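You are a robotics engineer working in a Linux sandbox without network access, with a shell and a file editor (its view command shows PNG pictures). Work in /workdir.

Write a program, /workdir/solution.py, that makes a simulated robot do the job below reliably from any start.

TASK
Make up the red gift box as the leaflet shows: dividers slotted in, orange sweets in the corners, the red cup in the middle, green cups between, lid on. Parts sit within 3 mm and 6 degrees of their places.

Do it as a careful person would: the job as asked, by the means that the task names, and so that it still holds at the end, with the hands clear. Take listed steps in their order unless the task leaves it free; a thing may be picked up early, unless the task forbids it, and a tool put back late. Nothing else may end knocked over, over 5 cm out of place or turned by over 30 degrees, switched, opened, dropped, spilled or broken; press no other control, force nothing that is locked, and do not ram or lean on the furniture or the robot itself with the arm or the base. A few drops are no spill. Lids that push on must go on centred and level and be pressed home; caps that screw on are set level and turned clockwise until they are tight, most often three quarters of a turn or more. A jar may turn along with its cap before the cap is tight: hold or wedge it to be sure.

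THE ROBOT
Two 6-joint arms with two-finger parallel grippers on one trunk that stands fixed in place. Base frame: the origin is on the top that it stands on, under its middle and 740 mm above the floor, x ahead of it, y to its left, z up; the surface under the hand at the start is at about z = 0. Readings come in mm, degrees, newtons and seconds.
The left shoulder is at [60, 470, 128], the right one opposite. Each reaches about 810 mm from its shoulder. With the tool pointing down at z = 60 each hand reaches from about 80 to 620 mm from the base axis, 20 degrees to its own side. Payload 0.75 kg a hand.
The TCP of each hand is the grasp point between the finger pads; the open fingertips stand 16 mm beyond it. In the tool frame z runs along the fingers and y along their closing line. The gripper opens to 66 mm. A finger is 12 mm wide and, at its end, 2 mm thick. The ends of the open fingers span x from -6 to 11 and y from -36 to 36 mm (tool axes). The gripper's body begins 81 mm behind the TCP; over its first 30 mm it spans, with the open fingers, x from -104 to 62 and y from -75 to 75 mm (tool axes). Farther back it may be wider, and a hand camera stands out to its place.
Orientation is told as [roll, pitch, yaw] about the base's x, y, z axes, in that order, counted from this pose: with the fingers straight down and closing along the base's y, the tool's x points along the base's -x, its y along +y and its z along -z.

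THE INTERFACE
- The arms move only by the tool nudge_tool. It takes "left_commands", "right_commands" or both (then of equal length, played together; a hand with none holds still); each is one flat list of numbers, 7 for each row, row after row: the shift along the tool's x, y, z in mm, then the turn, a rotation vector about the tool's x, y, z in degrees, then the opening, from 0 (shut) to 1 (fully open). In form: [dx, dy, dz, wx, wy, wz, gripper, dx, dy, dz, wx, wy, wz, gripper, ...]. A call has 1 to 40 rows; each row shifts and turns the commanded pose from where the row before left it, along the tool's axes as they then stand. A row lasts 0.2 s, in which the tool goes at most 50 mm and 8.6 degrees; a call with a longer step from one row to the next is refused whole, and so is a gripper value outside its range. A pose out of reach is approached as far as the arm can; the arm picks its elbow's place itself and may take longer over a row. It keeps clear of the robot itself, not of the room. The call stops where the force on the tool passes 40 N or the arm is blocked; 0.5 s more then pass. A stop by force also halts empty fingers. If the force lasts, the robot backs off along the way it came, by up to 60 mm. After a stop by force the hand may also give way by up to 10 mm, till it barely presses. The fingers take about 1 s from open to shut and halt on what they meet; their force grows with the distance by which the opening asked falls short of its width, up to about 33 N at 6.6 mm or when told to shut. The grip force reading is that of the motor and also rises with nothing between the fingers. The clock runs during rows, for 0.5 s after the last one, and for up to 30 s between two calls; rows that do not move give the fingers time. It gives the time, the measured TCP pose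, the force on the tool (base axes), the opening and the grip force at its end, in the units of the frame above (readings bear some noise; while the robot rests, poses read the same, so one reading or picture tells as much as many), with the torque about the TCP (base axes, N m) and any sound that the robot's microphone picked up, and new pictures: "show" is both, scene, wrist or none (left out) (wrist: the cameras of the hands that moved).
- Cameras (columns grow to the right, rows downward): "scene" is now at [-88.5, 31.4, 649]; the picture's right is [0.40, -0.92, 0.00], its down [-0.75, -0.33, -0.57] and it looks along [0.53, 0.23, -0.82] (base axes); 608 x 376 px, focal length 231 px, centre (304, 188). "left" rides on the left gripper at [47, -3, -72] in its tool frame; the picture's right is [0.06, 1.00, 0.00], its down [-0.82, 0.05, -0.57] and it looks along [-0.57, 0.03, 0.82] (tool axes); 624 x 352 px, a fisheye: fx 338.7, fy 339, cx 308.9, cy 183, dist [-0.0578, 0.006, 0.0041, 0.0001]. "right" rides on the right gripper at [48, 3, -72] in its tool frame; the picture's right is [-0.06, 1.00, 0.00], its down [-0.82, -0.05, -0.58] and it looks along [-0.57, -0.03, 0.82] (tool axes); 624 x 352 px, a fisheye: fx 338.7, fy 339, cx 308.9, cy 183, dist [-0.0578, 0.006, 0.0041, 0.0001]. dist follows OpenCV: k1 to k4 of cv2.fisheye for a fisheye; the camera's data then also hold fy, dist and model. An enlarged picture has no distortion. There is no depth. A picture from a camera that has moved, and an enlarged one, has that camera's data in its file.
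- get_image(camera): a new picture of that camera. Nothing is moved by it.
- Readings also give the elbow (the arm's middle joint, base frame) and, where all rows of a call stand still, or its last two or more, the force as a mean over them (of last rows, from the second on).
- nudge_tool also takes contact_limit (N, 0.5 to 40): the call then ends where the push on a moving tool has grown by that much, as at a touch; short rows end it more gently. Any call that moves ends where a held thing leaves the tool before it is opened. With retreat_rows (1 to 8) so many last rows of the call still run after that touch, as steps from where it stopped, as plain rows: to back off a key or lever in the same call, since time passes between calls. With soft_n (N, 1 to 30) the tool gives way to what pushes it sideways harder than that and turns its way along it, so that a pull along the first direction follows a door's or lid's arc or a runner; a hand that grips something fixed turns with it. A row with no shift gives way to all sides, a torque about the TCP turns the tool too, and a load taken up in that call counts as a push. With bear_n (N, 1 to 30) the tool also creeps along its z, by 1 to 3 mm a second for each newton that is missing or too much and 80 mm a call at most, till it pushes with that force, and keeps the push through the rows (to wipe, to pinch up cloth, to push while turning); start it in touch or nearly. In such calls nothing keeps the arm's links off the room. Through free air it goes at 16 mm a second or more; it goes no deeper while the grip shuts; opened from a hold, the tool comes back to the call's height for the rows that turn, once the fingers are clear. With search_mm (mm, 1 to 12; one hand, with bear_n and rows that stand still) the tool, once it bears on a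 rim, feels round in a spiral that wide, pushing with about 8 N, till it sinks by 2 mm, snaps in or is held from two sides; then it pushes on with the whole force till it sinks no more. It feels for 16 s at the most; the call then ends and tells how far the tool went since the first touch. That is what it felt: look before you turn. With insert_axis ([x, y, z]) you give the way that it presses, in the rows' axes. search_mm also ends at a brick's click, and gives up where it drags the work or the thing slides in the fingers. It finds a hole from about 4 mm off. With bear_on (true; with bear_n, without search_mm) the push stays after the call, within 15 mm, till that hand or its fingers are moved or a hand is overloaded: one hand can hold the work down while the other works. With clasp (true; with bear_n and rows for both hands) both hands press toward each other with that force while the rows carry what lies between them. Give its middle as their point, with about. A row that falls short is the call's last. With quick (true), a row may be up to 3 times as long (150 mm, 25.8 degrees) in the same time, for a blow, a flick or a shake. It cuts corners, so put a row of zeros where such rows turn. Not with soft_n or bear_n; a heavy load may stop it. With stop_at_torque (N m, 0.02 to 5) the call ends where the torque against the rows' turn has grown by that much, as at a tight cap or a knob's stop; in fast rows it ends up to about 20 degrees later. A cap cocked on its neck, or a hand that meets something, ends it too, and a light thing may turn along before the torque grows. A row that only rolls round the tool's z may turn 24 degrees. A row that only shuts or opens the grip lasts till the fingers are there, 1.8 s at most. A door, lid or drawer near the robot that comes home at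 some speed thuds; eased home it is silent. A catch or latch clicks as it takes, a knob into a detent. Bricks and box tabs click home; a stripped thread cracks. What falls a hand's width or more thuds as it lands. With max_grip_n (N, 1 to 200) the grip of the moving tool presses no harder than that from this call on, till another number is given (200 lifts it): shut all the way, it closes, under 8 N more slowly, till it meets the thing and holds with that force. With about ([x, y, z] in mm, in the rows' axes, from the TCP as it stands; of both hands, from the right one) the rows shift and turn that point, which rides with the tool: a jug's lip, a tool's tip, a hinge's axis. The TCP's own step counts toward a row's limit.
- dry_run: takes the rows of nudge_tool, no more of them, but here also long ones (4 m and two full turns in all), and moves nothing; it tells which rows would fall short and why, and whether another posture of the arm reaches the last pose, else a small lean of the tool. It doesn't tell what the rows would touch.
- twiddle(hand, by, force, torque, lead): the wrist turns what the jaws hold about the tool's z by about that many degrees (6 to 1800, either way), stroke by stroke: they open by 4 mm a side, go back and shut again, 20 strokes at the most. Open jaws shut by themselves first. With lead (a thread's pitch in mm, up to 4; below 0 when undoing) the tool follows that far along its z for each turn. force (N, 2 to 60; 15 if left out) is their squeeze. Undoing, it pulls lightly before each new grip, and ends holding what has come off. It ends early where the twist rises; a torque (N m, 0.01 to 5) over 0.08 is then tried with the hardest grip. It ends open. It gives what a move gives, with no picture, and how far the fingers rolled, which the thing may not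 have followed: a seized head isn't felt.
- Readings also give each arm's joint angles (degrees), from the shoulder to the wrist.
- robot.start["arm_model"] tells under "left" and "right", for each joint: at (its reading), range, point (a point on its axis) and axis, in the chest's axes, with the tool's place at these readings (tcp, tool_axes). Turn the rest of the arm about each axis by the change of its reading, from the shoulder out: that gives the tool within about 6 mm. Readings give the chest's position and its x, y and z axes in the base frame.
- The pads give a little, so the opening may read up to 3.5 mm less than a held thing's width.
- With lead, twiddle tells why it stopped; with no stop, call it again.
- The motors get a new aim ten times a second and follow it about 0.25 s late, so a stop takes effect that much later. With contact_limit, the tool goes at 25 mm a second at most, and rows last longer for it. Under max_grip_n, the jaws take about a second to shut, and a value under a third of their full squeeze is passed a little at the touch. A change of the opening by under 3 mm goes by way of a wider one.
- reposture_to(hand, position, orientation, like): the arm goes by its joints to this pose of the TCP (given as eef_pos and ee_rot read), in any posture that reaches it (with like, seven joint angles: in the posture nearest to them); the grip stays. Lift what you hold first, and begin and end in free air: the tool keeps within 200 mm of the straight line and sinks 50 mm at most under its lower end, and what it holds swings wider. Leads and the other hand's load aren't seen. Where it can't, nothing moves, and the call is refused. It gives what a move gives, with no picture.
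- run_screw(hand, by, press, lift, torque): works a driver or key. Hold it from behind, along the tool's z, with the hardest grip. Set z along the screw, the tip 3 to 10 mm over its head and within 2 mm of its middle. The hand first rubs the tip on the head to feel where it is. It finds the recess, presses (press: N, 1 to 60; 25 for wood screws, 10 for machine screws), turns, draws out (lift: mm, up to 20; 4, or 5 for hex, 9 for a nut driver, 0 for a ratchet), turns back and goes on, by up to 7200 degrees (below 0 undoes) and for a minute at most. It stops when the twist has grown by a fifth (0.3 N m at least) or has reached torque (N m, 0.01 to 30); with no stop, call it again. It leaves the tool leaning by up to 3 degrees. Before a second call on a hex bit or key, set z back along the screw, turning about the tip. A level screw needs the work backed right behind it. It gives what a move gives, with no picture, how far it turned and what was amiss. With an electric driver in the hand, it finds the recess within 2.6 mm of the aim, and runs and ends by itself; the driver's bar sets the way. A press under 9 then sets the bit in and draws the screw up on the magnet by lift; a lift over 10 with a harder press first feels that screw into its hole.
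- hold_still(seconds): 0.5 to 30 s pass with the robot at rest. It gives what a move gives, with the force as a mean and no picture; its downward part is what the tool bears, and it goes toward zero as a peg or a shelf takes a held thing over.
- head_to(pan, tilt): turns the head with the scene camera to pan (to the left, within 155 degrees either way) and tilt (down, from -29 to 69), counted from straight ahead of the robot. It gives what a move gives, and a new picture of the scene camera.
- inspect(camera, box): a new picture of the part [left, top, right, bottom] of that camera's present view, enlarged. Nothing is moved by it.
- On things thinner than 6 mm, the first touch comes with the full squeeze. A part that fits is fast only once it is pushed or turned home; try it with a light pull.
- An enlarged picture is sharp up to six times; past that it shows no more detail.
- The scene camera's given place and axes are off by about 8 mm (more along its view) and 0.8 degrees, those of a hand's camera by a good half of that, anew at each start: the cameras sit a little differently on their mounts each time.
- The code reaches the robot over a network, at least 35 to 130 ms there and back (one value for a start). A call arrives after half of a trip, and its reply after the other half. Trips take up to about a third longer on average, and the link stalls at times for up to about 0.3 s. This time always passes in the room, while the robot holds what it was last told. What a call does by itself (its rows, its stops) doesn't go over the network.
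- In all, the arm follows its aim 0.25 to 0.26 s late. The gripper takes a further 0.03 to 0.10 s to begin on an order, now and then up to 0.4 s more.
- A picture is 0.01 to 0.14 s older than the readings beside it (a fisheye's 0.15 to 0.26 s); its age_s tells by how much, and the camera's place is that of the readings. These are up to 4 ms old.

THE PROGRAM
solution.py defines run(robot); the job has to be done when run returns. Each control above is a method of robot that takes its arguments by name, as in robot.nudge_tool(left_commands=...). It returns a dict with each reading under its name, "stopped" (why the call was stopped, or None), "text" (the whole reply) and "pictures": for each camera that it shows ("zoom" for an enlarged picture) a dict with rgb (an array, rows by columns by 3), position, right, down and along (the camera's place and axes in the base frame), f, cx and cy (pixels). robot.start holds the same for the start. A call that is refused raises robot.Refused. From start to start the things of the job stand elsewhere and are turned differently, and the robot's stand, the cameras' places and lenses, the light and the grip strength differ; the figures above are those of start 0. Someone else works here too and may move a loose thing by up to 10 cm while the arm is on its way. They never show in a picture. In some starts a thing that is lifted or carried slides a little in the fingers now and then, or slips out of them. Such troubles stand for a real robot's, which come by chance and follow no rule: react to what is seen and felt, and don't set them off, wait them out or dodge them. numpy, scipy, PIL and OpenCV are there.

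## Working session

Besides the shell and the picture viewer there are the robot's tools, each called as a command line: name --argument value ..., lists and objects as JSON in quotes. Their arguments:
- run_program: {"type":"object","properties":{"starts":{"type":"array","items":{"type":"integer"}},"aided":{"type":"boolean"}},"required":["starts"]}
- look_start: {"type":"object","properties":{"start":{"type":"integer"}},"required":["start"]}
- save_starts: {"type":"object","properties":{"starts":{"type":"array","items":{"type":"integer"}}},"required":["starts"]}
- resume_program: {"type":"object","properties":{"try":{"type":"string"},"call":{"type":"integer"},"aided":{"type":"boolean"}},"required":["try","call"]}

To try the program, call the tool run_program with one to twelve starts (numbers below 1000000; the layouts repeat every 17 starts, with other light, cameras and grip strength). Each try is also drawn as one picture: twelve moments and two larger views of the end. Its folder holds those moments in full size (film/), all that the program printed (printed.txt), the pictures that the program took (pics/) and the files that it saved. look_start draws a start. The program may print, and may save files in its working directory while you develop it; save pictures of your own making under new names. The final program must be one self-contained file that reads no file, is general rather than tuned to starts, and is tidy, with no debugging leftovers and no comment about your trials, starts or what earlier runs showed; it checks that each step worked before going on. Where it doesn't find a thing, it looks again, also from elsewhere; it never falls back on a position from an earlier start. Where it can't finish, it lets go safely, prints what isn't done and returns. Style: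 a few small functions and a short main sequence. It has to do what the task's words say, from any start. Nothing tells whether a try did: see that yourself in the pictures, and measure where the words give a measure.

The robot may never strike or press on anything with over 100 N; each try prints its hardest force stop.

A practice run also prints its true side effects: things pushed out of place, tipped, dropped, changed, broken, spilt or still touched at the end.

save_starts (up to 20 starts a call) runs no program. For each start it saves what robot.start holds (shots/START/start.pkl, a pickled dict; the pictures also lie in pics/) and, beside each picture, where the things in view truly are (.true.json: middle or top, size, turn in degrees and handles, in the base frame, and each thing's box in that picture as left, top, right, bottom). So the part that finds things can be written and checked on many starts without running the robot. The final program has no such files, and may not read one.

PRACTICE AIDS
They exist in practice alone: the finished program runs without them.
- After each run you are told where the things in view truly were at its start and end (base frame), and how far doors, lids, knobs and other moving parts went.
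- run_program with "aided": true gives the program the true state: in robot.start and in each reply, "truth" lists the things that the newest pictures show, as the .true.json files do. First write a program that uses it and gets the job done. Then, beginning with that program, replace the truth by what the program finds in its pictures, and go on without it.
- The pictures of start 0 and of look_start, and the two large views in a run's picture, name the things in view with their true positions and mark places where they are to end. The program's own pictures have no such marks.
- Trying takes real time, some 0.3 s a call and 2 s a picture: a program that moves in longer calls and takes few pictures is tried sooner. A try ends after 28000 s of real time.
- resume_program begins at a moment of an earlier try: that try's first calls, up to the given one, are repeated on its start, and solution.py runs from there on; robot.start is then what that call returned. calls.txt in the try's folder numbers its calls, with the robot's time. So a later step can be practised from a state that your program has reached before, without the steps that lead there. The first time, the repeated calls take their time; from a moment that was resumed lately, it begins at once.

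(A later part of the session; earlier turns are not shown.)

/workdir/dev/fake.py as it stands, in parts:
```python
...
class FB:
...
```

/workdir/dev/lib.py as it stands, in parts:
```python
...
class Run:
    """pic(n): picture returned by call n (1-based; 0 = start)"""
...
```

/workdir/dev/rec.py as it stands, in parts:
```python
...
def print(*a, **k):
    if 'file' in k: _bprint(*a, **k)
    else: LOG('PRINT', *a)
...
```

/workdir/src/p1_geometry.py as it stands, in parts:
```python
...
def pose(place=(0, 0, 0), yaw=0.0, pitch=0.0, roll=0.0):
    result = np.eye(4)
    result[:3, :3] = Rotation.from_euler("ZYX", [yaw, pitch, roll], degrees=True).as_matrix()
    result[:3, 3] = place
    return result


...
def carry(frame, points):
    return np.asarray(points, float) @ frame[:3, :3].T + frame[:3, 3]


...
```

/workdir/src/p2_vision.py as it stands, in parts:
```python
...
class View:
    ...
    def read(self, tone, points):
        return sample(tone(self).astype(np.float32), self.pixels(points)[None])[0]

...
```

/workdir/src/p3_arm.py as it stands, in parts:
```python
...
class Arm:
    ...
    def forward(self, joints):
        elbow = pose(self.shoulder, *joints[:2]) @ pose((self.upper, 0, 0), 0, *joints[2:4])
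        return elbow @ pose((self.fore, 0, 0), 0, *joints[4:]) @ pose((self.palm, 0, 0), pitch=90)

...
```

```bash
cd /workdir && cat src/p2_vision.py
```

```text
# ---------------------------------------------------------------- pictures

def sample(image, pixels):
    pixels = pixels.astype(np.float32)
    return cv2.remap(image, pixels[..., 0], pixels[..., 1], cv2.INTER_LINEAR, borderMode=cv2.BORDER_REPLICATE)


def white_balance(picture):
    """The colour gains that give the wooden worktop its usual shade in this camera."""
    rgb = picture["rgb"].astype(np.float32)
    wood = rgb[(abs(cv2.cvtColor(rgb / 255, cv2.COLOR_RGB2HSV) - (31, 0.45, 0.7)) < (14, 0.2, 0.25)).all(-1)]
    return WOOD_COLOUR / np.median(wood / wood[:, :1], 0) if len(wood) > 5000 else np.ones(3)


class View:
    """A picture with its lens, its camera's pose and, for a hand camera, the fingers in front of it."""

    def __init__(self, picture, gains=1.0, frame=None, fingers=None):
        self.rgb = (picture["rgb"] * gains).astype(np.float32)
        self.focal = np.array([picture["f"], picture.get("fy", picture["f"])])
        self.centre = np.array([picture["cx"], picture["cy"]]) - 0.5
        self.size = np.array(self.rgb.shape[1::-1])
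        self.fisheye = [*picture["dist"][::-1], 1] if picture.get("model") == "fisheye" else None
        self.fingers = fingers
        self.frame = frame
        if frame is None:
            self.frame = pose(picture["position"])
            axes = np.column_stack([picture[name] for name in ("right", "down", "along")])
            self.frame[:3, :3] = Rotation.from_matrix(axes).as_matrix()
        hue, self.sat, self.val = cv2.split(
            cv2.cvtColor(cv2.GaussianBlur(self.rgb / 255, (0, 0), 0.7), cv2.COLOR_RGB2HSV))
        self.hue = wrap(hue - 90) + 90

    def pixels(self, points):
        local = (np.asarray(points, float) - self.frame[:3, 3]) @ self.frame[:3, :3]
        if self.fisheye is None:
            return local[..., :2] / np.maximum(local[..., 2:], 1) * self.focal + self.centre
        angle = np.arctan2(norm(local[..., :2], axis=-1, keepdims=True), local[..., 2:])
        return unit(local[..., :2]) * angle * np.polyval(self.fisheye, angle ** 2) * self.focal + self.centre

    def read(self, tone, points):
        return sample(tone(self).astype(np.float32), self.pixels(points)[None])[0]

    def part(self, tone, middle, radius):
        """How much of a level disc has this tone."""
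        disc = np.vstack([circle(middle, ring, count=4 * ring)[:, 0] for ring in range(1, radius + 1, 2)])
        return self.read(tone, disc).mean()

    def shows(self, points):
        """Which points lie inside the picture and not behind the camera's own fingers."""
        pixels = self.pixels(points)
        seen = ((pixels > 4) & (pixels < self.size - 5)).all(-1)
        if self.fingers is not None:
            hand, gap = self.fingers
            eye = self.frame[:3, 3]
            sight = eye + unit(points - eye)[..., None, :] * np.arange(30, 120, 3.0)[:, None]
            x, y, z = np.moveaxis(carry(inv(hand), sight), -1, 0)
            beside = abs(y) - gap / 2
            seen &= ~((z > -1) & (abs(x) < 6 + 0.38 * z) & (beside > 0.1 * z - 1) & (beside < 4 + 0.5 * z)).any(-1)
        return seen


def red_top(view):
    return ramp(abs(view.hue + 8), 28, 16) * ramp(view.sat, 0.08, 0.18) * view.val * 2


def gold(view):
    return (ramp(view.hue + 30 * view.sat, 50, 56) * ramp(view.hue, 29, 34) * ramp(view.hue, 80, 68)
            * ramp(view.sat, 0.1, 0.2))


def gold_face(view):
    return np.maximum(gold(view), ramp(view.sat, 0.45, 0.7) * ramp(abs(view.hue - 36), 18, 8))


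def gold_top(view):
    return gold(view) * ramp(view.hue, 30, 46) * view.val * 2


def shaded_gold(view):
    return gold_top(view) + ramp(view.hue, 10, 28) * ramp(view.hue, 80, 68) * ramp(view.sat, 0.1, 0.2) * view.val * 2


def red_or_gold_top(view):
    return red_top(view) + 2 * gold_top(view)


def wood(view):
    return ramp(abs(view.hue - 31), 12, 9) * ramp(abs(view.sat - 0.42), 0.19, 0.15)


def black(view):
    return ramp(view.val, 0.5, 0.2) * ramp(view.sat * view.val, 0.2, 0.1)


def orange(view):
    return ramp(abs(view.hue - 27), 14, 11) * ramp(view.sat, 0.55, 0.65) * ramp(view.val, 0.3, 0.5)


def green(view):
    return ramp(abs(view.hue - 120), 56, 48) * ramp(view.sat, 0.12, 0.22) * ramp(view.val, 0.6, 0.45)


def deep_red(view):
    return ramp(abs(view.hue), 16, 10) * ramp(view.sat, 0.35, 0.55) * ramp(view.val, 0.6, 0.45)


def pastry(view):
    return ramp(abs(view.hue - 36), 7, 5) * ramp(view.sat, 0.45, 0.55) * ramp(view.val, 0.4, 0.5)


def brown(view):
    return ramp(abs(view.hue - 21), 8, 6) * ramp(view.sat, 0.4, 0.5)


def fried(view):
    return ramp(abs(view.hue - 28), 19, 15) * ramp(view.sat, 0.35, 0.45) * ramp(view.val, 0.12, 0.2)


def green_paper(view):
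    return np.maximum(green(view), ramp(abs(view.hue - 140), 40, 30) * ramp(view.sat, 0.25, 0.35))


def red_paper(view):
    return ramp(abs(view.hue - 2), 10, 7) * ramp(view.sat, 0.45, 0.55) * ramp(view.val, 0.2, 0.5)


def white_paper(view):
    return ramp(view.sat - 0.15 * (abs(view.hue - 40) < 30), 0.16, 0.08) * ramp(view.val, 0.2, 0.5)


def rich(view):
    return np.maximum(ramp(view.sat, 0.5, 0.6), green(view))


def orange_rim(view):
    return ramp(abs(view.hue - 22), 20, 12) * ramp(view.sat, 0.25, 0.8) * ramp(view.val, 0.05, 0.25)


def not_silver(view):
    return 4 - 4 * view.val * (1 - view.sat)


def green_rim(view):
    return 0.7 * green(view) + ramp(view.val, 0.8, 0.2)


def red_rim(view):
    return 0.7 * deep_red(view) + ramp(view.val, 0.8, 0.2)


# ---------------------------------------------------------------- outlines
# An outline is an array of samples in a thing's own frame: a point, the edge's direction and the way out.

def edge(start, end, outward, step=4.0):
    start, along = np.array(start, float), np.subtract(end, start)
    count = max(1, int(norm(along) / step))
    points = start + along * ((np.arange(count) + 0.5) / count)[:, None]
    return np.stack(np.broadcast_arrays(points, unit(along), np.array(outward, float)), 1)


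def four_sides(edges):
    return np.vstack([np.vstack(edges) @ pose(yaw=turn)[:3, :3].T for turn in (0, 90, 180, 270)])


def circle(middle, radius, axis=(0, 0, 1.0), count=60):
    first = unit(np.cross(axis, (1, 0.3, 0)))
    angles = np.linspace(0, 2 * np.pi, count, endpoint=False)[:, None]
    spokes = np.cos(angles) * first + np.sin(angles) * np.cross(axis, first)
    return np.stack([middle + radius * spokes, np.cross(axis, spokes), spokes], 1)


def box_outline(eye):
    edges = [edge((BOX_HALF, -92, RIM_Z), (BOX_HALF, 92, RIM_Z), (1, 0, 0))]
    edges += [edge((LINING_HALF, a, RIM_Z), (LINING_HALF, b, RIM_Z), (-1, 0, 0))
              for a, b in ((-83, -36), (-23, 23), (36, 83))]
    edges += [edge((88, groove + side * GROOVE_MOUTH, RIM_Z), (91, groove + side * GROOVE_MOUTH, RIM_Z),
                   (0, -side, 0), 1.0) for groove in (-GROOVE, GROOVE) for side in (-1, 1)]
    return four_sides(edges)


def divided_box_outline(eye):
    top = FLOOR_Z + 2 * DIVIDER_HALF[2]
    crests = [edge((x, -85, top), (x, 85, top), (np.sign(x - GROOVE), 0, 0), 8)
              for x in (GROOVE - DIVIDER_HALF[1], GROOVE + DIVIDER_HALF[1])]
    return np.vstack([box_outline(eye), four_sides(crests)])


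def lid_outline(eye):
    return four_sides([edge((BOX_HALF, -92, LID_TOP_Z), (BOX_HALF, 92, LID_TOP_Z), (1, 0, 0)),
                       edge((WINDOW_HALF, -66, LID_TOP_Z), (WINDOW_HALF, 66, LID_TOP_Z), (-1, 0, 0))])


def crest_outline(eye):
    """A divider's narrow top face."""
    _, y, z = DIVIDER_HALF
    half = np.vstack([edge((-88, y, z), (88, y, z), (0, 1, 0)), edge((89, -1, z), (89, 1, z), (1, 0, 0), 0.4)])
    return np.vstack([half, half * (-1, -1, 1)])


def divider_outline(eye):
    """A divider's silhouette, less the stretch that the fingers cover."""
    x, y, z = DIVIDER_HALF
    half = np.vstack([edge((14, 0, z), (87, 0, z), (0, 0, 1)), edge((8, 0, -z), (87, 0, -z), (0, 0, -1)),
                      edge((x, 0, -11), (x, 0, 11), (1, 0, 0), 2)])
    outline = np.vstack([half, half * (-1, 1, 1)])
    outline[:, 0, 1] = -y * np.sign(eye[1] * ((eye - outline[:, 0]) * outline[:, 2]).sum(1))
    return outline


def cup_outline(eye):
    """The arcs of the rim and of the foot that stand against the background."""
    rim, foot = circle((0, 0, CUP_RIM_Z), CUP_RADIUS), circle((0, 0, 0), CUP_FOOT_RADIUS)
    wall = rim[:, 2] - (0, 0, (CUP_RADIUS - CUP_FOOT_RADIUS) / CUP_RIM_Z)
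    facing = ((eye - rim[:, 0]) * wall).sum(1) > 0
    return np.vstack([rim[~facing], foot[facing]])


def ball_outline(eye):
    sight = eye - (0, 0, BALL_Z)
    share = (BALL_RADIUS / norm(sight)) ** 2
    return circle((0, 0, BALL_Z) + share * sight, BALL_RADIUS * np.sqrt(1 - share), unit(sight))


def foil_outline(eye):
    return circle((0, 0, FOIL_Z), FOIL_RADIUS)


def finger_outline(eye):
    finger = np.vstack([edge((4, 33.15, 0), (-4, 33.15, 0), (0, -1, 0), 1.3),
                        edge((6.3, 33.52, 3.6), (14.9, 35.92, 27), (0, -1, 0), 1.8),
                        edge((-5.7, 36.77, 3.6), (-10.5, 46.32, 27), (-1, 1, 0), 1.8)])
    return np.vstack([finger, finger * (1, -1, 1)])


# A footprint tells, for points of a thing's top view, where its colour has to be and where it must not.

def box_footprint(x, y):
    out = np.maximum(abs(x), abs(y))
    return abs(out - 90) < 4, abs(out - 102) < 4


def lid_footprint(x, y):
    out = np.maximum(abs(x), abs(y))
    return abs(out - 83) < 11, (abs(out - 102) < 4) | (abs(out - 60) < 8)


def divider_footprint(x, y):
    out = np.maximum((abs(x) - 88) / 4, abs(y))
    return out < 1.6, abs(out - 5) < 2


def sweet_footprint(x, y):
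    return np.hypot(x, y) < 23, abs(np.hypot(x, y) - 38) < 4


def turned_body(*rings):
    """Points that span a convex body, from the heights and radii of its rings."""
    return np.vstack([circle((0, 0, z), radius, count=36)[:, 0] for z, radius in rings])


CUP = turned_body((0, CUP_FOOT_RADIUS), (CUP_RIM_Z, CUP_RADIUS))
FILLING = turned_body((CUP_RIM_Z, 16), (30, 15), (32, 12))
CASE = turned_body((0, CUP_FOOT_RADIUS), (FOIL_Z, FOIL_RADIUS))
BALL = turned_body(*((z, np.sqrt(BALL_RADIUS ** 2 - (z - BALL_Z) ** 2)) for z in (FOIL_Z, 22, 29, 35, 38)))

Shape = namedtuple("Shape", "name tone outline colour footprint height yaws parts", defaults=[None] * 5)
FINGERS = Shape("fingers", black, finger_outline)
BOX = Shape("box", red_top, box_outline, red_top, box_footprint, RIM_Z, range(-45, 45, 3))
DIVIDED_BOX = Shape("box", red_or_gold_top, divided_box_outline)
LID = Shape("lid", red_top, lid_outline, red_top, lid_footprint, LID_TOP_Z, range(-45, 45, 3))
DIVIDER = Shape("divider", gold_top, crest_outline, gold_top, divider_footprint, 14, range(30, 150))
LIFTED_DIVIDER = Shape("divider", gold_face, divider_outline)
SLOTTED_DIVIDER = Shape("divider", shaded_gold, crest_outline)
ANY_SWEET = Shape("sweet", None, None, rich, sweet_footprint, 17, [0])
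RED_CUP = Shape("red cup", red_rim, cup_outline, parts=[(CUP, red_paper), (FILLING, brown)])
GREEN_CUP = Shape("green cup", green_rim, cup_outline, parts=[(CUP, green_paper), (FILLING, pastry)])
LADDU = Shape("orange sweet", orange_rim, ball_outline, parts=[(CASE, white_paper), (BALL, orange)])
LADDU_CASE = Shape("orange sweet", not_silver, foil_outline)


# ---------------------------------------------------------------- fitting outlines to pictures

def drawn(view, frame, outline):
    """The outline's pixels and their outward normals."""
    pixels, ahead, outside = (view.pixels(carry(frame, outline[:, 0] + 0.5 * step))
                              for step in (0, outline[:, 1], outline[:, 2]))
    normals = unit(ahead - pixels)[:, ::-1] * (-1, 1)
    return pixels, normals * np.sign((normals * (outside - pixels)).sum(1))[:, None]


def slid(tone, pixels, normals, reach):
    """The drawn outline, shifted, turned and scaled in the picture to where the tone steps most across it."""
    stride = 3.0 if reach > 30 else 1.5
    soft = cv2.GaussianBlur(tone, (0, 0), 0.6 * stride)
    steps = np.arange(-reach, reach + 1, stride)
    shifts = grid(steps, steps).reshape(-1, 1, 2)
    middle, best, top = pixels.mean(0), pixels, 0.0
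    for turn, scale in grid(np.arange(-2, 3), np.arange(-1, 2)).reshape(-1, 2) * min(reach, 50) / 50:
        moved = (pixels - middle) @ pose(yaw=2.5 * turn)[:2, :2] * (1 + 0.06 * scale) + middle + shifts
        contrast = sample(soft, moved - stride * normals) - sample(soft, moved + stride * normals)
        scores = contrast.clip(-0.5, 0.5).mean(1) * (1 - 0.1 * ((moved - pixels) ** 2).sum(2).mean(1) / reach ** 2)
        if scores.max() > top:
            best, top = moved[scores.argmax()], scores.max()
    return best


def edges_near(view, tone, pixels, normals, reach):
    """Where the tone falls off along each normal, to a fraction of a pixel, and whether it clearly does."""
    offsets = np.arange(-reach - 4, reach + 4.1, 0.5)
    lines = pixels[:, None] + normals[:, None] * offsets[:, None]
    fall = cv2.filter2D(sample(tone, lines), -1, np.r_[np.ones(4), 0, -np.ones(4)][None] / 4)
    at = (fall * np.exp(-0.5 * (offsets / reach) ** 2))[:, 8:-8].argmax(1) + 8
    rows = np.arange(len(pixels))
    colours = sample(view.rgb, lines)[rows[:, None], at[:, None] + np.arange(-5, 6)]
    colours -= colours[:, -2:].mean(1, keepdims=True)
    inner = colours[:, :2].mean(1, keepdims=True)
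    inside = ((colours * inner).sum(2) / ((inner ** 2).sum(2) + 1)).clip(0, 1)
    outward = offsets[at] + (inside[:, 1:-1].sum(1) - 4.5) / 2
    return pixels + normals * outward[:, None], fall[rows, at] > 0.2


Match = namedtuple("Match", "view points pixels normals sought")
Fit = namedtuple("Fit", "frame share")


def matches_in(views, tones, shape, frame, band, reach):
    """For each view that shows the shape, the outline's points that have a clear edge near them, and where it is."""
    for view, tone in zip(views, tones):
        outline = shape.outline(carry(inv(frame), view.frame[:3, 3]))
        outline = outline[view.shows(carry(frame, outline[:, 0]))]
        if len(outline) > 8:
            pixels, normals = drawn(view, frame, outline)
            if reach:
                pixels = slid(tone, pixels, normals, reach)
            found, clear = edges_near(view, tone, pixels, normals, band)
            yield Match(view, outline[clear, 0], found[clear], normals[clear], len(outline))


def gaps(matches, frame):
    """How many pixels lie between the outline at this pose and the edges that it was matched to."""
    return np.concatenate([((view.pixels(carry(frame, points)) - pixels) * normals).sum(1)
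                           for view, points, pixels, normals, _ in matches])


def fit(views, shape, guess, spread, reach=0):
    """The pose at which the shape's outline meets the views' edges, and the share of it that does.

    spread tells how far the guess may be off along and about its own axes, reach how many pixels to search.
    """
    def moved(trial):
        return guess @ twist(trial * spread)

    tones, change = [shape.tone(view).astype(np.float32) for view in views], np.zeros(6)
    for band in (7, 5, 3, 2):
        matches = list(matches_in(views, tones, shape, moved(change), band, reach if band == 7 else 0))
        if not matches:
            return Fit(guess, 0.0)
        for width in np.array([reach + 8 if band == 7 else 1, 2, 1, 1, 1]) * band / 3:
            miss = gaps(matches, moved(change))
            slopes = np.column_stack([(gaps(matches, moved(change + 1e-3 * step)) - miss) / 1e-3 for step in np.eye(6)])
            weighted = slopes.T * 0.4 / (1 + (miss / width) ** 2)
            change = change - np.linalg.solve(weighted @ slopes + np.eye(6), weighted @ miss + change)
    hits = (abs(gaps(matches, moved(change))) < 1.3).sum()
    return Fit(moved(change), hits / sum(match.sought for match in matches))


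def best_fit(views, shape, guesses, spread, reach):
    fits = [fit(views, shape, guess, spread, reach) for guess in guesses]
    return max(fits, key=lambda found: found.share, default=Fit(None, 0.0))


def body_of(kind, sweet):
    return carry(sweet, np.vstack([points for points, _ in kind.parts]))


def middle_of(sweet):
    return carry(sweet, (0, 0, SWEET_MIDDLE))


def likeness(view, kind, near):
    """A function that tells how well a sweet at a pose near this one matches the view's colours and edges."""
    scale = min(1, norm(middle_of(near) - view.frame[:3, 3]) / view.focal[0])
    to_patch = np.c_[scale * np.eye(2), 60 - scale * view.pixels(middle_of(near))]
    images = [np.float32(tone(view)) for _, tone in kind.parts] + [view.rgb]
    paper, filling, rgb = (cv2.warpAffine(cv2.GaussianBlur(image, (0, 0), 0.4 / scale), to_patch, (120, 120))
                           for image in images)
    edges = ramp(cv2.morphologyEx(np.log(cv2.medianBlur(rgb, 5) + 30), cv2.MORPH_GRADIENT, None).max(2), 0, 0.3)
    as_paper = paper * (0.4 + 0.6 * ramp(paper.mean(), 0.35, 0.15)) - filling - 0.35
    as_filling = 1.6 * filling - paper - 0.35

    def score(frame):
        parts = np.zeros(paper.shape, np.uint8)
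        for part in (0, 1) if carry(inv(frame), view.frame[:3, 3])[2] > CUP_RIM_Z else (1, 0):
            corners = scale * view.pixels(carry(frame, kind.parts[part][0])) + to_patch[:, 2]
            cv2.fillConvexPoly(parts, cv2.convexHull(np.int32(16 * corners)), part + 1, shift=4)
        outline = cv2.morphologyEx(parts.clip(0, 1), cv2.MORPH_GRADIENT, None) > 0
        colours = as_paper[parts == 1].sum() + as_filling[parts == 2].sum()
        return colours / 2000 + 0.4 * edges[outline].sum() / (outline.sum() + 1)

    return score


def stands_upright(view, kind, found):
    """Whether the edges and the colours together are those of an upright sweet of this kind."""
    return found.share + likeness(view, kind, found.frame)(found.frame) > (1.15 if kind is LADDU else 0.65)


def fit_tipped(views, kind, guess, shift, turn):
    """The likeliest pose of a sweet within this shift and turn of the guess. Later views count more."""
    middle = pose((0, 0, SWEET_MIDDLE))
    scores = [likeness(view, kind, guess) for view in views]

    def moved(change):
        return pose(change[:3]) @ guess @ middle @ twist(np.r_[0, 0, 0, change[3:], 0]) @ inv(middle)

    share, change = search(lambda trial: np.average([score(moved(trial)) for score in scores],
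                                                    weights=2 ** np.arange(len(views))), (*shift, turn, turn))
    return Fit(moved(change), share)


def fit_leaflet(view):
    """The middle of the foot of the white sheet that leans back behind the work."""
    white = white_paper(view).astype(np.float32)
    sheet = grid([0], range(-235, 236, 10), range(-25, 200, 10))[0]
    on = (abs(sheet[..., 1]) < LEAFLET_HALF) & (sheet[..., 2] > 0)

    def foot(trial):
        return pose((500 + trial[0], trial[1], 0), trial[2])

    def score(trial):
        seen = sample(white, view.pixels(carry(foot(trial) @ pose(pitch=LEAFLET_LEAN), sheet)))
        return seen[on].mean() - seen[~on].mean()

    share, best = search(score, (200, 350, 25))
    return Fit(foot(best), share)


def top_view(views, tone, height, step):
    """A level grid of points over the worktop, and the tone that the views show at each."""
    points = grid(np.arange(-60, 660, step), np.arange(-520, 520, step), [height])[:, :, 0]
    top = np.zeros(points.shape[:2], np.float32)
    for view in views:
        top = np.where(view.shows(points), sample(tone(view).astype(np.float32), view.pixels(points)), top)
    return points, top


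def tall_things(views):
    """The places where something coloured stands up as high as a hand's body."""
    layers = [top_view(views, rich, height, 8) for height in range(15, 110, 10)]
    return layers[0][0][cv2.blur(np.mean([top for _, top in layers], 0), (3, 3)) > 0.85]


def likely_places(views, shape, level, count):
    """The poses at this level where a top view of the worktop matches the shape's footprint best."""
    points, top = top_view(views, shape.colour, level + shape.height, 2)
    patch = grid(np.arange(-150, 151, 2), np.arange(-150, 151, 2), [0])[:, :, 0]
    scores, yaws = np.zeros_like(top), np.zeros_like(top)
    for yaw in shape.yaws:
        on, off = shape.footprint(*np.moveaxis(carry(pose(yaw=-yaw), patch)[..., :2], -1, 0))
        match = cv2.filter2D(top, -1, on / on.sum() - off / off.sum())
        yaws[match > scores] = yaw
        scores = np.maximum(scores, match)
    for _ in range(count):
        at = np.unravel_index(scores.argmax(), scores.shape)
        if scores[at] > 0.08:
            frame = pose((*points[at][:2], level), yaws[at])
            scores[(abs(carry(inv(frame), points)[..., :2]) < (150 if shape is DIVIDER else 28, 28)).all(-1)] = 0
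            yield frame


def central_view(views, point):
    return min(views, key=lambda view: abs(view.pixels(point) / view.size - 0.5).max())


def kind_of_sweet(view, frame):
    """Which sweet stands there, going by its mix of colours."""
    def part(tone):
        return view.part(tone, carry(frame, (0, 0, 17)), 23)

    if part(green) > 0.012 and part(pastry) > 0.15:
        return GREEN_CUP
    if part(deep_red) > 0.05 and part(brown) > 0.3:
        return RED_CUP
    return LADDU if part(orange) > 0.3 else None


def notches_up(view, divider):
    """Whether the divider's top face is broken where the notches are."""
    along = np.arange(-50, 51.0)
    crest = view.read(gold_top, carry(divider, grid(along, [0], DIVIDER_HALF[2:]).reshape(-1, 3)))
    return max(crest[abs(along - notch) < 6].min() for notch in (-GROOVE, GROOVE)) < 0.55 * np.median(crest)
```

```bash
cd /workdir && cat src/p4_bench.py src/p5_dividers.py src/p7_lid.py; cat dev/t88.py; cat dev/ed.py; cat dev/rec.py; ls dev | head -150
```

```text
# ---------------------------------------------------------------- the worktop

ON_TABLE = (8, 8, 0.01, 0.01, 0.01, 3)


def square(frame, half, z):
    return carry(frame, grid((-half, half), (-half, half), [z]).reshape(-1, 3))


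def corner_offsets(frame, place):
    """How far the corners of the box or the lid are at most from where they would be at this place."""
    return abs(square(inv(place) @ frame, BOX_HALF, 0) - square(pose(), BOX_HALF, 0)).max(0)


class Bench:
    """Both arms, the scene camera and the box that they all refer to."""

    def __init__(self, robot):
        self.robot, readings = robot, dict(robot.start)
        self.arms = self.left, self.right = Arm(robot, "left", readings), Arm(robot, "right", readings)
        self.correction, self.box, self.leaflet = np.eye(4), None, None
        self.placed, self.sweets, self.tall, self.spots, self.failures, self.first_views = {}, [], [], [], [], []
        picture = robot.head_to(pan=0, tilt=62)["pictures"]["scene"]
        self.scene, self.gains = View(picture), white_balance(picture)

    def view(self, points):
        """The scene camera's picture, enlarged round these points."""
        pixels = self.scene.pixels(carry(inv(self.correction), points)).clip(0, self.scene.size)
        box = [int(value) for value in (*pixels.min(0), *pixels.max(0))]
        view = View(self.robot.inspect(camera="scene", box=box)["pictures"]["zoom"], self.gains)
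        view.frame = self.correction @ view.frame
        return view

    def park(self):
        for arm in self.arms:
            arm.park()

    def clear_hands(self):
        for arm in self.arms:
            arm.put_back()
        self.park()

    def draw_in(self, arm, clearance):
        """Bring the held thing straight in until it can cross over this far in front of the leaflet."""
        beyond = (inv(self.leaflet) @ arm.load)[0, 3] + clearance
        if beyond > 0:
            arm.rise()
            arm.line(pose(-beyond * self.leaflet[:3, 0]) @ arm.hand, step=20)

    def surveys(self):
        """Sets of views of the worktop: first the scene camera's, then those of each free hand."""
        yield [self.view(grid(xs, ys, [20]).reshape(-1, 3))
               for xs in ((-70, 260), (230, 640)) for ys in ((-500, 20), (-20, 500))]
        for arm in self.arms:
            if arm.held is None:
                yield from ([view] for view in arm.look_round())

    def find(self, shape, level=0, spread=ON_TABLE, share=0.65):
        """The poses at which the shape shows, one after the other, until there are no more."""
        for views in self.surveys():
            for frame in likely_places(views, shape, level, 20):
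                found = fit(views, shape, frame, spread, 8)
                if found.share > share:
                    yield found.frame
        raise Trouble(f"no fitting {shape.name} is in sight")

    def failures_at(self, frame):
        return sum(norm((hand - frame)[:2, 3]) < 15 for hand in self.failures)

    def is_outside(self, point):
        return abs(carry(inv(self.box), point)[:2]).max() > BOX_HALF + 10

    def box_view(self):
        """A close view of the box, which also keeps its pose up to date."""
        for _ in range(2):
            view = self.view(square(self.box, 120, RIM_Z))
            found = fit([view], BOX, self.box, ON_TABLE, 12)
            if found.share > 0.3:
                self.box = found.frame
                return view
            moved = next(self.find(BOX, share=0.3))
            self.box = moved @ pose(yaw=90 * round((yaw_of(self.box) - yaw_of(moved)) / 90))
        raise Trouble("the box is not in sight")

    def level_on_box(self):
        """Find the box and set the scene camera right by it, since its rim is level and of known height."""
        loose = (15, 15, 10, 1, 1, 3)
        rough = next(self.find(BOX, spread=loose))
        seen = fit([self.view(square(rough, 120, RIM_Z))], BOX, rough, loose, 25).frame
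        self.box = pose((*seen[:2, 3], 0), yaw_of(seen))
        self.correction = self.box @ inv(seen) @ self.correction

    def find_leaflet(self):
        self.leaflet, share = fit_leaflet(self.view(grid((300, 800), (-560, 560), (0, 200)).reshape(-1, 3)))
        if share < 0.55:
            raise Trouble("the leaflet is not in sight")

    def sight(self, arm):
        """Tell the arm where its hand truly is, from how its camera sees the box."""
        found = fit([arm.view()], BOX, self.box, (20, 20, 15, 4, 4, 4), 25 if arm.sightings else 60)
        if found.share > 0.55:
            arm.learn(self.box @ inv(found.frame) @ arm.hand)

    def circle_box(self, arm):
        """Let the hand see the box from several sides."""
        heading = np.degrees(np.arctan2(*(self.box[:2, 3] - arm.shoulder[:2])[::-1]))
        for turn, back, pitch in ((0, 70, 0), (-100, 20, 10), (100, 20, 10), (0, 130, -30)):
            hand = pose(self.box[:3, 3], heading + turn) @ pose((-back, 0, 130), pitch=pitch)
            if arm.reaches(hand):
                arm.go(hand)
                self.sight(arm)
        arm.park()
        if not arm.sightings:
            raise Trouble(f"the {arm.side} hand does not see the box")

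    def calibrate(self):
        """Tie the scene camera and both hands to the box, which has to stand still meanwhile."""
        for arm in self.arms:
            arm.errors, arm.sightings = np.zeros(9), []
            arm.find_fingers()
            arm.park()
        self.level_on_box()
        self.find_leaflet()
        at_first = self.box
        for arm in self.arms:
            self.circle_box(arm)
        self.box_view()
        if corner_offsets(self.box, at_first).max() > 2:
            raise Trouble("the box is no longer where it was")


# ---------------------------------------------------------------- dividers

ROCKING = (0.05, 0.05, 5, 0.01, 4, 0.02)


def watch_box(bench):
    """Put the right hand's camera where it sees the box across a corner."""
    bench.left.park()
    bench.box_view()
    post = bench.box @ pose(yaw=62) @ pose((-165, 0, 175), pitch=-35)
    if not bench.right.is_at(post, (25, 25, 25)):
        bench.right.go(post)
    bench.sight(bench.right)


def both_views(bench):
    """The box as the scene camera and the watching hand see it."""
    above = bench.box_view()
    aside = bench.right.view(carry(bench.box, (0, 0, RIM_Z)), 135)
    found = fit([aside], BOX, bench.box, (3, 3, 3, 0.5, 0.5, 0.5), 12)
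    if found.share < 0.3:
        raise Trouble("the right hand does not see the box")
    aside.frame = bench.box @ inv(found.frame) @ aside.frame
    return [above, aside]


def end_offsets(divider, place):
    """How far the ends of a divider's lower edge are from where they would be at this place."""
    ends = DIVIDER_HALF * [(1, 0, -1), (-1, 0, -1)]
    return carry(inv(place) @ divider, ends) - ends


def find_divider(bench, upward):
    for rough in bench.find(DIVIDER, RACK_Z):
        if bench.is_outside(rough[:3, 3]):
            view = bench.view(square(rough, 75, 14))
            guesses = [rough @ pose((shift, 0, 0)) for shift in sorted(range(-40, 41, 8), key=abs)]
            divider, share = best_fit([view], DIVIDER, guesses, ON_TABLE, 20)
            if share > 0.7 and notches_up(view, divider) == upward:
                return divider @ pose(yaw=180)


def take_divider(arm, divider):
    hold = pose((0, 0, -1), pitch=-15)
    arm.go(raised(divider @ hold, 50))
    found = fit([arm.view()], DIVIDER, divider, (8, 8, 1, 0.3, 0.3, 3), 40)
    if found.share < 0.6:
        raise Trouble("the divider is no longer where it was")
    arm.grip(22)
    arm.settle(found.frame @ hold, (2, 1, 2))
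    if not arm.take(found.frame, (1, 6)):
        raise Trouble("the fingers missed the divider")
    arm.lift(45)


def see_held(bench, shape, spread):
    """See where the divider is in the fingers, in which it may have rocked."""
    arm, views = bench.left, both_views(bench)
    found = best_fit(views, shape, [arm.load @ pose(pitch=rock) for rock in (0, -5, 5, -10, 10)], spread, 12)
    if found.share < 0.25:
        raise Trouble("the divider is not where the fingers should hold it")
    arm.held = inv(arm.hand) @ found.frame


def line_up(bench, slot):
    """Hold the divider just over its grooves."""
    arm = bench.left
    for _ in range(4):
        see_held(bench, LIFTED_DIVIDER, (6, 6, 6, 1, 4, 3))
        above = raised(bench.box @ slot, RIM_Z - FLOOR_Z + 3.5)
        if (abs(end_offsets(arm.load, above)) < (0.6, 1.4, 2.5)).all():
            return
        arm.settle(above @ inv(arm.held), (0.45, 0.8, 1.5))


def slide_down(bench, slot):
    """Lower the divider in stages for as long as both ends follow, and tell how far they then are from home."""
    arm = bench.left
    for height in (40, 33, 16, -2):
        arm.sink((arm.load - slot)[2, 3] - height)
        see_held(bench, SLOTTED_DIVIDER, ROCKING)
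        ends = norm(end_offsets(arm.load, bench.box @ slot), axis=1)
        if np.ptp(ends) > 7 or ends.max() > height + 4.5:
            break
    return ends


def slide_in(bench, slot):
    """Slide the held divider down its grooves. If an end catches, draw it out and aim afresh."""
    arm, shift = bench.left, -0.3
    arm.go(raised(bench.box @ slot, 60) @ inv(arm.held))
    for _ in range(6):
        line_up(bench, slot @ pose((shift, 0, 0)))
        ends = slide_down(bench, slot)
        if ends.max() < 10:
            return arm.let_go()
        shift = -0.6 * np.sign(ends[0] - ends[1])
        arm.lift(56 - end_offsets(arm.load, bench.box @ slot)[:, 2].min())
    raise Trouble("the divider does not go into its grooves")


def is_slotted(bench, slot):
    watch_box(bench)
    found = fit(both_views(bench), SLOTTED_DIVIDER, bench.box @ slot, (0.05, 0.3, 3, 0.01, 1, 0.1), 8)
    return found.share > 0.4 and abs(end_offsets(found.frame, bench.box @ slot)).max() < 3


def put_divider(bench, slot, upward):
    """Fill this slot with a divider whose notches point up, or down."""
    if is_slotted(bench, slot):
        return
    if bench.left.held is None:
        take_divider(bench.left, find_divider(bench, upward))
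    slide_in(bench, slot)
    if not is_slotted(bench, slot):
        raise Trouble("the divider is not seated")


# ---------------------------------------------------------------- lid

def find_lid(bench):
    """The lid's pose: flat on the worktop or else, as after a slip, propped up on the rack or the box."""
    for views in bench.surveys():
        for levels, tilts, spread in (([0], [0], ON_TABLE), ([20, RIM_Z], [0, -12, 12], (8, 8, 10, 6, 6, 3))):
            places = [place for level in levels for place in likely_places(views, LID, level, 3)]
            guesses = [place @ pose(pitch=pitch, roll=roll) for place, pitch, roll in product(places, tilts, tilts)]
            lid, share = best_fit(views, LID, guesses, spread, 12)
            if share > 0.75:
                return lid
    raise Trouble("the lid is not in sight")


def knob_hold(arm, lid, box):
    """A hold on the knob, in the lid's frame, with which the hand reaches both the lid and the box."""
    for hold in (pose((0, 0, 17), yaw, pitch) for pitch in (0, -12, -24) for yaw in (-25, 0, -45)):
        if arm.reaches(*(raised(place @ hold, height) for place in (lid, box) for height in (0, TRAVEL_Z - 17))):
            return hold
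    raise Trouble("the lid is out of reach")


def take_lid(bench, lid):
    arm = bench.left
    hold = knob_hold(arm, lid, bench.box)
    arm.go(raised(lid @ hold, 80))
    found = fit([arm.view()], LID, lid, (10, 10, 4, 1, 1, 3), 40)
    if found.share < 0.5:
        raise Trouble("the lid is no longer where it was")
    arm.grip(36)
    arm.settle(found.frame @ hold, (1, 1.5, 2))
    if not arm.take(found.frame, (8, 22)):
        raise Trouble("the fingers missed the knob")


def see_lid(bench, lid):
    views = [bench.view(square(bench.box, 120, RIM_Z)), bench.right.view(carry(bench.box, (0, 0, RIM_Z)), 135)]
    found = fit(views, LID, lid, (6, 6, 6, 3, 3, 3), 25)
    if found.share < 0.35:
        raise Trouble("the lid is not in sight over the box")
    return found.frame


def lower_lid(bench, seat):
    """Hold the lid centred and level just over the rim, then press it home."""
    arm, above = bench.left, raised(seat, LID_RIB + 5)
    bench.draw_in(arm, BOX_HALF + 15)
    arm.rest = seat @ inv(arm.held)
    arm.go(raised(above, 14) @ inv(arm.held))
    for _ in range(4):
        arm.held = inv(arm.hand) @ see_lid(bench, arm.load)
        if (corner_offsets(arm.load, above) < (1.1, 1.1, 3)).all():
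            break
        arm.settle(above @ inv(arm.held), (0.7, 0.8, 1.5))
    arm.sink(arm.load[2, 3] - seat[2, 3] + 4)
    arm.let_go(19)


def put_lid(bench):
    bench.park()
    watch_box(bench)
    if bench.left.held is None:
        take_lid(bench, find_lid(bench))
    seat = raised(bench.box, RIM_Z - LID_RIB)
    lower_lid(bench, seat)
    bench.left.park()
    lid = see_lid(bench, seat)
    if norm((lid - seat)[:2, 3]) > 2.2 or corner_offsets(lid, seat)[2] > 3:
        take_lid(bench, lid)
        raise Trouble("the lid is not seated")
exec(open('/workdir/dev/lib.py').read()); exec(open('/workdir/dev/fake.py').read())
import re
rows=[]
for d in sorted(glob.glob('runs/0[23]*/log.txt')):
    L=open(d).read().split('\n'); plan=None
    for i,l in enumerate(L):
        if 'tip#' in l: kind=l.split()[2]
        if 'PLAN' in l and 'mid in hand' in l: plan=l
        if ' sweets' in l: plan=None
        if ' grip ' in l and plan:
            n=int(l[1:l.index(']')]); z=float(re.search(r'mid in hand \[\S+ \S+ (\S+)\]',plan).group(1)); m=re.search(r'in box \[(\S+) (\S+)',plan); inb=m and max(abs(float(m.group(1))),abs(float(m.group(2))))<100
            slip=any('PRINT' in x and 'left the tool' in x and int(x[1:x.index(']')])<=n+4 for x in L[i:i+4]); g=float(l.split()[-1])
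            rows.append((bool(inb),z,kind,'miss' if g<27 else 'slip' if slip else 'ok')); plan=None
for inb in (False,True):
  for a,b in ((-20,-2),(-2,0),(0,2),(2,4),(4,6),(6,20)):
    r=[x for x in rows if x[0]==inb and a<=x[1]<b]; print(inb,a,b,{k:''.join(x[2] for x in r if x[3]==k) for k in('ok','slip','miss')})
def link(arm,j):
    el=pose(arm.shoulder,*j[:2])@pose((arm.upper,0,0)); w=carry(arm.forward(j),(0,0,-arm.palm))
    P=np.linspace(el[:3,3],w,30); k=norm(P[:,:2],axis=1).argmin(); return round(norm(P[k,:2])),int(k),int(P[k,2])
good=[];bad=[]
for d in sorted(glob.glob('runs/0[23]*/rec.pkl')):
    R=Run(d.split('/')[1])
    try: b=FB(R,pose())
    except Exception: continue
    for i,(n,kw,r) in enumerate(R.calls):
        if n=='nudge_tool' and isinstance(r,dict):
            arm=b.left if 'left_commands' in kw else b.right; arm.readings.update(r)
            if norm(r[arm.side+'_eef_pos'][:2])>300: continue
            (bad if "meet the robot" in r['text'] else good).append((*link(arm,arm.joints),arm.side[0],d[5:17],i+1))
print(sorted(good)[:12]); print(bad)
class F:
    def __init__(s,name): import glob; s.p=glob.glob(f'/workdir/src/{name}*')[0] if '/' not in name else name; s.t=open(s.p).read()
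    def rep(s,a,b):
        assert s.t.count(a)==1,(s.t.count(a),a)
        s.t=s.t.replace(a,b); open(s.p,'w').write(s.t); return s
    def cut(s,a,b,new):
        i=s.t.index(a); j=s.t.index(b,i) if b else len(s.t); s.t=s.t[:i]+new+s.t[j:]; open(s.p,'w').write(s.t); return s


# ======================= development recorder (not part of the final program)
import sys as _sys, pickle as _pickle, traceback as _tb, time as _time
np.set_printoptions(linewidth=200, formatter={'float': '{:.1f}'.format})
_LOGF = None
_REC = None
def LOG(*a):
    print(f"[{len(_REC.calls)}]", *a, file=_LOGF, flush=True)
class _Recorder:
    def __init__(s, robot):
        s._robot, s.start, s.Refused, s.calls = robot, robot.start, robot.Refused, []
        if 'left' not in s.start['pictures'] or 'right' not in s.start['pictures']:
            global _REC; _REC = s; rs = {c: s.get_image(camera=c) for c in ('left', 'right')}
            s.start = {**s.start, **s.hold_still(seconds=0.5), 'pictures': {c: r['pictures'][c] for c, r in rs.items()}}
    def __getattr__(s, name):
        def call(**kw):
            try:
                r = getattr(s._robot, name)(**kw)
            except s.Refused as e:
                s.calls.append((name, kw, str(e))); LOG('REFUSED', name, str(e)); raise
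            s.calls.append((name, kw, _strip(r)))
            for p in (r.get('pictures') or {}).values(): p['call'] = len(s.calls)
            extra = [l for l in r.get('text', '').split('\n') if not l.startswith(('left_', 'right_', 'time_s', 'chest', 'head pan', 'taken', 'stops so far', 'stopped in', 'left joints allow', 'right joints allow')) and 'times; it has' not in l and l.strip()]
            if extra: LOG('NOTE', name, extra)
            return r
        return call
def _strip(r):
    r = dict(r); r['pictures'] = {c: {k: v for k, v in p.items() if k != 'rgb'} for c, p in (r.get('pictures') or {}).items()}
    return r
_main = run
def run(robot):
    global _LOGF, _REC
    _LOGF = open('log.txt', 'w'); _REC = _Recorder(robot); t0 = _time.time(); c0 = _time.process_time()
    try:
        _main(_REC)
    except Exception:
        LOG(''.join(l for l in _tb.format_exc().splitlines(True) if '~' not in l and '^^' not in l)); print('CRASH', _tb.format_exc()[-150:])
    finally:
        LOG('real', round(_time.time() - t0), 'cpu', round(_time.process_time() - c0))
        _pickle.dump((_strip(robot.start), _REC.calls), open('rec.pkl', 'wb'))
_fit = fit; _FITS = []; _vinit = View.__init__
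def _vinit2(s, picture, gains=1.0, *a):
    _vinit(s, picture, gains, *a); s.call, s.gains = picture.get('call', 0), gains
View.__init__ = _vinit2
_NAMES = {'box': 'red gift box', 'lid': 'window lid', 'divider': 'gold divider', 'red cup': 'cup of fried coils', 'green cup': 'cup of fried rings', 'orange sweet': 'orange laddu'}
def _true(shape, frame):
    T = _REC.calls[-1][2].get('truth') if isinstance(_REC.calls[-1][2], dict) else None
    ts = [t for t in T or [] if t['name'] == _NAMES.get(shape.name)]
    if not ts: return ''
    t = min(ts, key=lambda t: norm(t['centre'] - frame[:3, 3]))
    return 'true %d %d %d y%d t%d' % (*t['centre'], t['yaw'], t['tilt'])
def fit(views, shape, guess, spread, reach=0):
    f = _fit(views, shape, guess, spread, reach)
    quiet = shape is FINGERS or _sys._getframe(1).f_code.co_name in ('loose_sweets', 'both_views', 'box_view', '<genexpr>', '<listcomp>', 'best_fit')
    if len(views) < 4:
        if not quiet or (shape is BOX and f.share < .4): LOG('  fit#%d' % len(_FITS), shape.name, '%.2f' % f.share, untwist(inv(guess) @ f.frame), 'at', f.frame[:3, 3], _true(shape, f.frame))
        _FITS.append(([k for k, v in globals().items() if v is shape][0], guess, spread, reach, f.frame, [(v.call, v.gains, v.frame, v.fingers) for v in views]))
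        _pickle.dump(_FITS, open('fits.pkl', 'wb'))
    return f
if 'end_offsets' in globals():
    _eo = end_offsets
    def end_offsets(*a):
        r = _eo(*a); LOG('    ends', *r); return r
_settle = Arm.settle
def _settle2(s, hand, *a, **k):
    n = len(_REC.calls); r = _settle(s, hand, *a, **k); LOG('    settle', len(_REC.calls) - n, (s.hand - hand)[:3, 3], 'at', hand[:3, 3]); return r
Arm.settle = _settle2
_grip = Arm.grip
def _grip2(s, o, *a):
    _grip(s, o, *a)
    if o == 0: LOG('    grip', s.side, s.gap)
Arm.grip = _grip2
if 'loose_sweets' in globals():
    _ls = loose_sweets
    def loose_sweets(*a):
        r = list(_ls(*a)); LOG('  sweets', *['%s%d,%d' % (x[0].name[0], *x[1][:2, 3]) for x in r]); return r
_bprint = print
def print(*a, **k):
    if 'file' in k: _bprint(*a, **k)
    else: LOG('PRINT', *a)
_steps = steps
def steps():
    L = list(_steps()); return L[:1] + L[1 + globals().get('SKIP', 0):]
_attempt = attempt
def attempt(b, *s):
    LOG('STEP', s[0], *[x[:2, 3] for x in s[2] if isinstance(x, np.ndarray)], *s[2][1:]); return _attempt(b, *s)
_clear = Bench.clear_hands
def clear_hands(b):
    _clear(b); b.robot.get_image(camera='scene')
Bench.clear_hands = clear_hands
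_ft = fit_tipped
def fit_tipped(views, kind, guess, shift, turn):
    f = _ft(views, kind, guess, shift, turn); m = middle_of(f.frame)
    if len(views) > 1 or f.share > 0.5: LOG('  tip#%d' % len(_FITS), kind.name[0], len(views), '%.2f' % f.share, m, 'tilt %d' % np.degrees(np.arccos(f.frame[2, 2])), _true(kind, pose(m)) if len(views) > 1 else '')
    _FITS.append(([k for k, v in globals().items() if v is kind][0], guess, shift, turn, f.frame, [(v.call, v.gains, v.frame, v.fingers) for v in views])); _pickle.dump(_FITS, open('fits.pkl', 'wb'))
    return f
_tg = tipped_grasp
def tipped_grasp(bench, arm, kind, sweet):
    g, op = _tg(bench, arm, kind, sweet); h = sweet @ g.hold
    LOG('  PLAN', arm.side, 'score %.1f room %.1f' % (g.score, room_for(bench, h, sweet, op)), 'lean %d' % np.degrees(np.arctan2(-g.hold[2, 0], g.hold[2, 2])), 'hand', Rotation.from_matrix(h[:3, :3]).as_euler('ZYX', degrees=True), 'op %d' % op, 'mid in hand', middle_of(inv(g.hold)), 'in box', middle_of(inv(bench.box) @ sweet))
    return g, op
_bf = best_fit
def best_fit(views, shape, guesses, spread, reach):
    f = _bf(views, shape, guesses, spread, reach)
    if shape is LID and f.share: LOG('  best lid', len(guesses), '%.2f' % f.share, untwist(f.frame), _true(shape, f.frame))
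    return f
_fl = fit_leaflet
def fit_leaflet(view):
    f = _fl(view); LOG('  LEAFLET %.2f' % f.share, untwist(f.frame)); return f
C5.npy
T5.pkl
a.png
b.png
base0.py
cands.pkl
ed.py
ends.py
fake.py
firstlast.py
grips.py
handfits.pkl
kin0.py
leaf.py
leaves.pkl
lib.py
m0.png
m1.png
m2.png
mont.py
moved.py
moves.py
rec.py
resc.py
score.py
show.py
showt.py
slips.py
solution_034.py
src_020
src_026
src_030
src_032
surveys.py
sv.py
t1.py
t10.py
t11.py
t12.py
t13.py
t14.py
t15.py
t16.py
t17.py
t18.py
t19.py
t2.py
t20.py
t21.py
t22.py
t23.py
t24.py
t25.py
t26.py
t27.py
t28.py
t29.py
t3.py
t30.py
t31.py
t32.py
t33.py
t34.py
t35.py
t36.py
t37.py
t38.py
t39.py
t4.py
t40.py
t41.py
t42.py
t43.py
t44.py
t5.py
t50.py
t51.py
t52.py
t53.py
t54.py
t55.py
t56.py
t57.py
t58.py
t59.py
t6.py
t60.py
t61.py
t62.py
t63.py
t64.py
t65.py
t66.py
t67.py
t68.py
t69.py
t7.py
t70.py
t71.py
t72.py
t8.py
t80.py
t81.py
t82.py
t83.py
t84.py
t85.py
t86.py
t87.py
t88.py
t9.py
tile.py
track.py
vis0.py
x1.py
x2.py
x3.py
x4.py
x_cfg.py
x_drop.py
x_drop1.py
x_drop2.py
x_lid.py
x_round.py
x_shift.py
```

```bash
cd /workdir && cat dev/fake.py dev/x_drop2.py dev/x_cfg.py && cat > dev/t89.py <<'E'
exec(open('/workdir/dev/lib.py').read()); exec(open('/workdir/dev/fake.py').read())
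def link(arm,j):
    el=pose(arm.shoulder,*j[:2])@pose((arm.upper,0,0)); w=carry(arm.forward(j),(0,0,-arm.palm))
    P=np.linspace(el[:3,3],w,30); k=norm(P[:,:2],axis=1).argmin(); return round(norm(P[k,:2])),int(k),int(P[k,2]),int(P[k,0])
good={};bad=[]
for d in sorted(glob.glob('runs/0[23]*/rec.pkl')):
    R=Run(d.split('/')[1])
    try: b=FB(R,pose())
    except Exception: continue
    for i,(n,kw,r) in enumerate(R.calls):
        if n=='nudge_tool' and isinstance(r,dict):
            arm=b.left if 'left_commands' in kw else b.right; arm.readings.update(r)
            if norm(r[arm.side+'_eef_pos'][:2])>300: continue
            row=(*link(arm,arm.joints),arm.side[0],d[5:20],i+1)
            if "meet the robot" in r['text']: bad.append(row)
            else: good[d]=min(good.get(d,row),row)
for r in sorted(good.values())[:25]: print(r)
print(bad)
E
python dev/t89.py
```

```text
class Fake:
    def __init__(s,st): s.start=st
    def reposture_to(s,**k): return {}
class FB:
    def __init__(s,R,box):
        s.arms=s.left,s.right=[Arm(Fake(R.start),sd,dict(R.start)) for sd in('left','right')]; s.box=box; s.failures=[]; s.tall=[]; s.is_outside=lambda p:Bench.is_outside(s,p)
    failures_at=lambda s,f:0

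_rng = np.random.default_rng(); _dropped = []; _sic = set_in_cell
def set_in_cell(bench, arm, kind, cell):
    """practice only: the first sweet for each cell is dropped at a random row of its way"""
    if arm.held is None or len(bench.placed) in _dropped: return _sic(bench, arm, kind, cell)
    _dropped.append(len(bench.placed)); play = arm.play; hand = bench.box @ cell @ cell_hold(arm, kind, bench.box, cell)
    def cut(path, **k):
        out = np.array([abs((inv(bench.box) @ arm.hand_at(j, arm.errors))[:2, 3]).max() for j in path])
        rows = np.flatnonzero(out > 150) if _rng.random() > INSIDE else np.flatnonzero(out < 125)
        i = _rng.choice(rows) if len(rows) else 0
        tools = [arm.forward(j) for j in [arm.aim, *path[:i + 3]]]
        rows = [[*untwist(inv(a) @ b), 0 if n < i else 1] for n, (a, b) in enumerate(zip(tools, tools[1:]))]
        arm.readings.update(arm.robot.nudge_tool(**{arm.side + "_commands": np.ravel(rows[:40]).tolist()})); arm.held = None; arm.opening = FULL_GAP; arm.restart(); play([arm.aim] * 2)
    arm.lift(TRAVEL_Z + EXTRA - arm.hand[2, 3]); arm.play = cut
    try: arm.swing(raised(hand, TRAVEL_Z - hand[2, 3]))
    finally: del arm.play
    raise Trouble('DROPPED')
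def put_lid(bench): pass
SKIP=0; INSIDE=0.6; EXTRA=10
(2, 20, 293, 1, 'l', '036_start356/re', 762)
(100, 19, 239, 99, 'l', '036_start342/re', 438)
(102, 19, 298, 101, 'l', '023_start92/rec', 490)
(104, 19, 243, 102, 'l', '020_start58/rec', 582)
(105, 21, 304, 105, 'l', '026_start148/re', 458)
(112, 27, 252, 111, 'r', '020_start65/rec', 483)
(113, 23, 258, 112, 'l', '025_start99/rec', 457)
(116, 20, 297, 115, 'l', '030_start166/re', 699)
(122, 28, 328, 121, 'r', '020_start51/rec', 341)
(126, 20, 302, 125, 'l', '020_start57/rec', 289)
(128, 27, 323, 126, 'r', '020_start66/rec', 439)
(131, 21, 275, 129, 'l', '031_start225/re', 459)
(136, 18, 290, 133, 'l', '032_start238/re', 554)
(139, 18, 294, 136, 'l', '036_start340/re', 560)
(143, 29, 245, 62, 'r', '025_start96/rec', 351)
(145, 19, 270, 143, 'r', '020_start59/rec', 590)
(146, 19, 305, 142, 'l', '032_start235/re', 542)
(146, 21, 310, 143, 'l', '020_start61/rec', 350)
(146, 29, 217, 128, 'r', '023_start91/rec', 499)
(146, 29, 222, 66, 'r', '023_start96/rec', 396)
(146, 29, 223, 64, 'r', '036_start351/re', 436)
(147, 28, 225, 144, 'l', '022_start84/rec', 399)
(147, 28, 245, 143, 'l', '032_start237/re', 367)
(147, 29, 218, 129, 'r', '031_start91/rec', 349)
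(147, 29, 224, 66, 'r', '032_start232/re', 447)
[(4, 20, 292, 1, 'l', '036_start356/re', 712), (16, 19, 257, 15, 'l', '036_start356/re', 739), (2, 20, 290, 1, 'l', '036_start356/re', 763), (21, 19, 238, 21, 'l', '036_start356/re', 782)]
```

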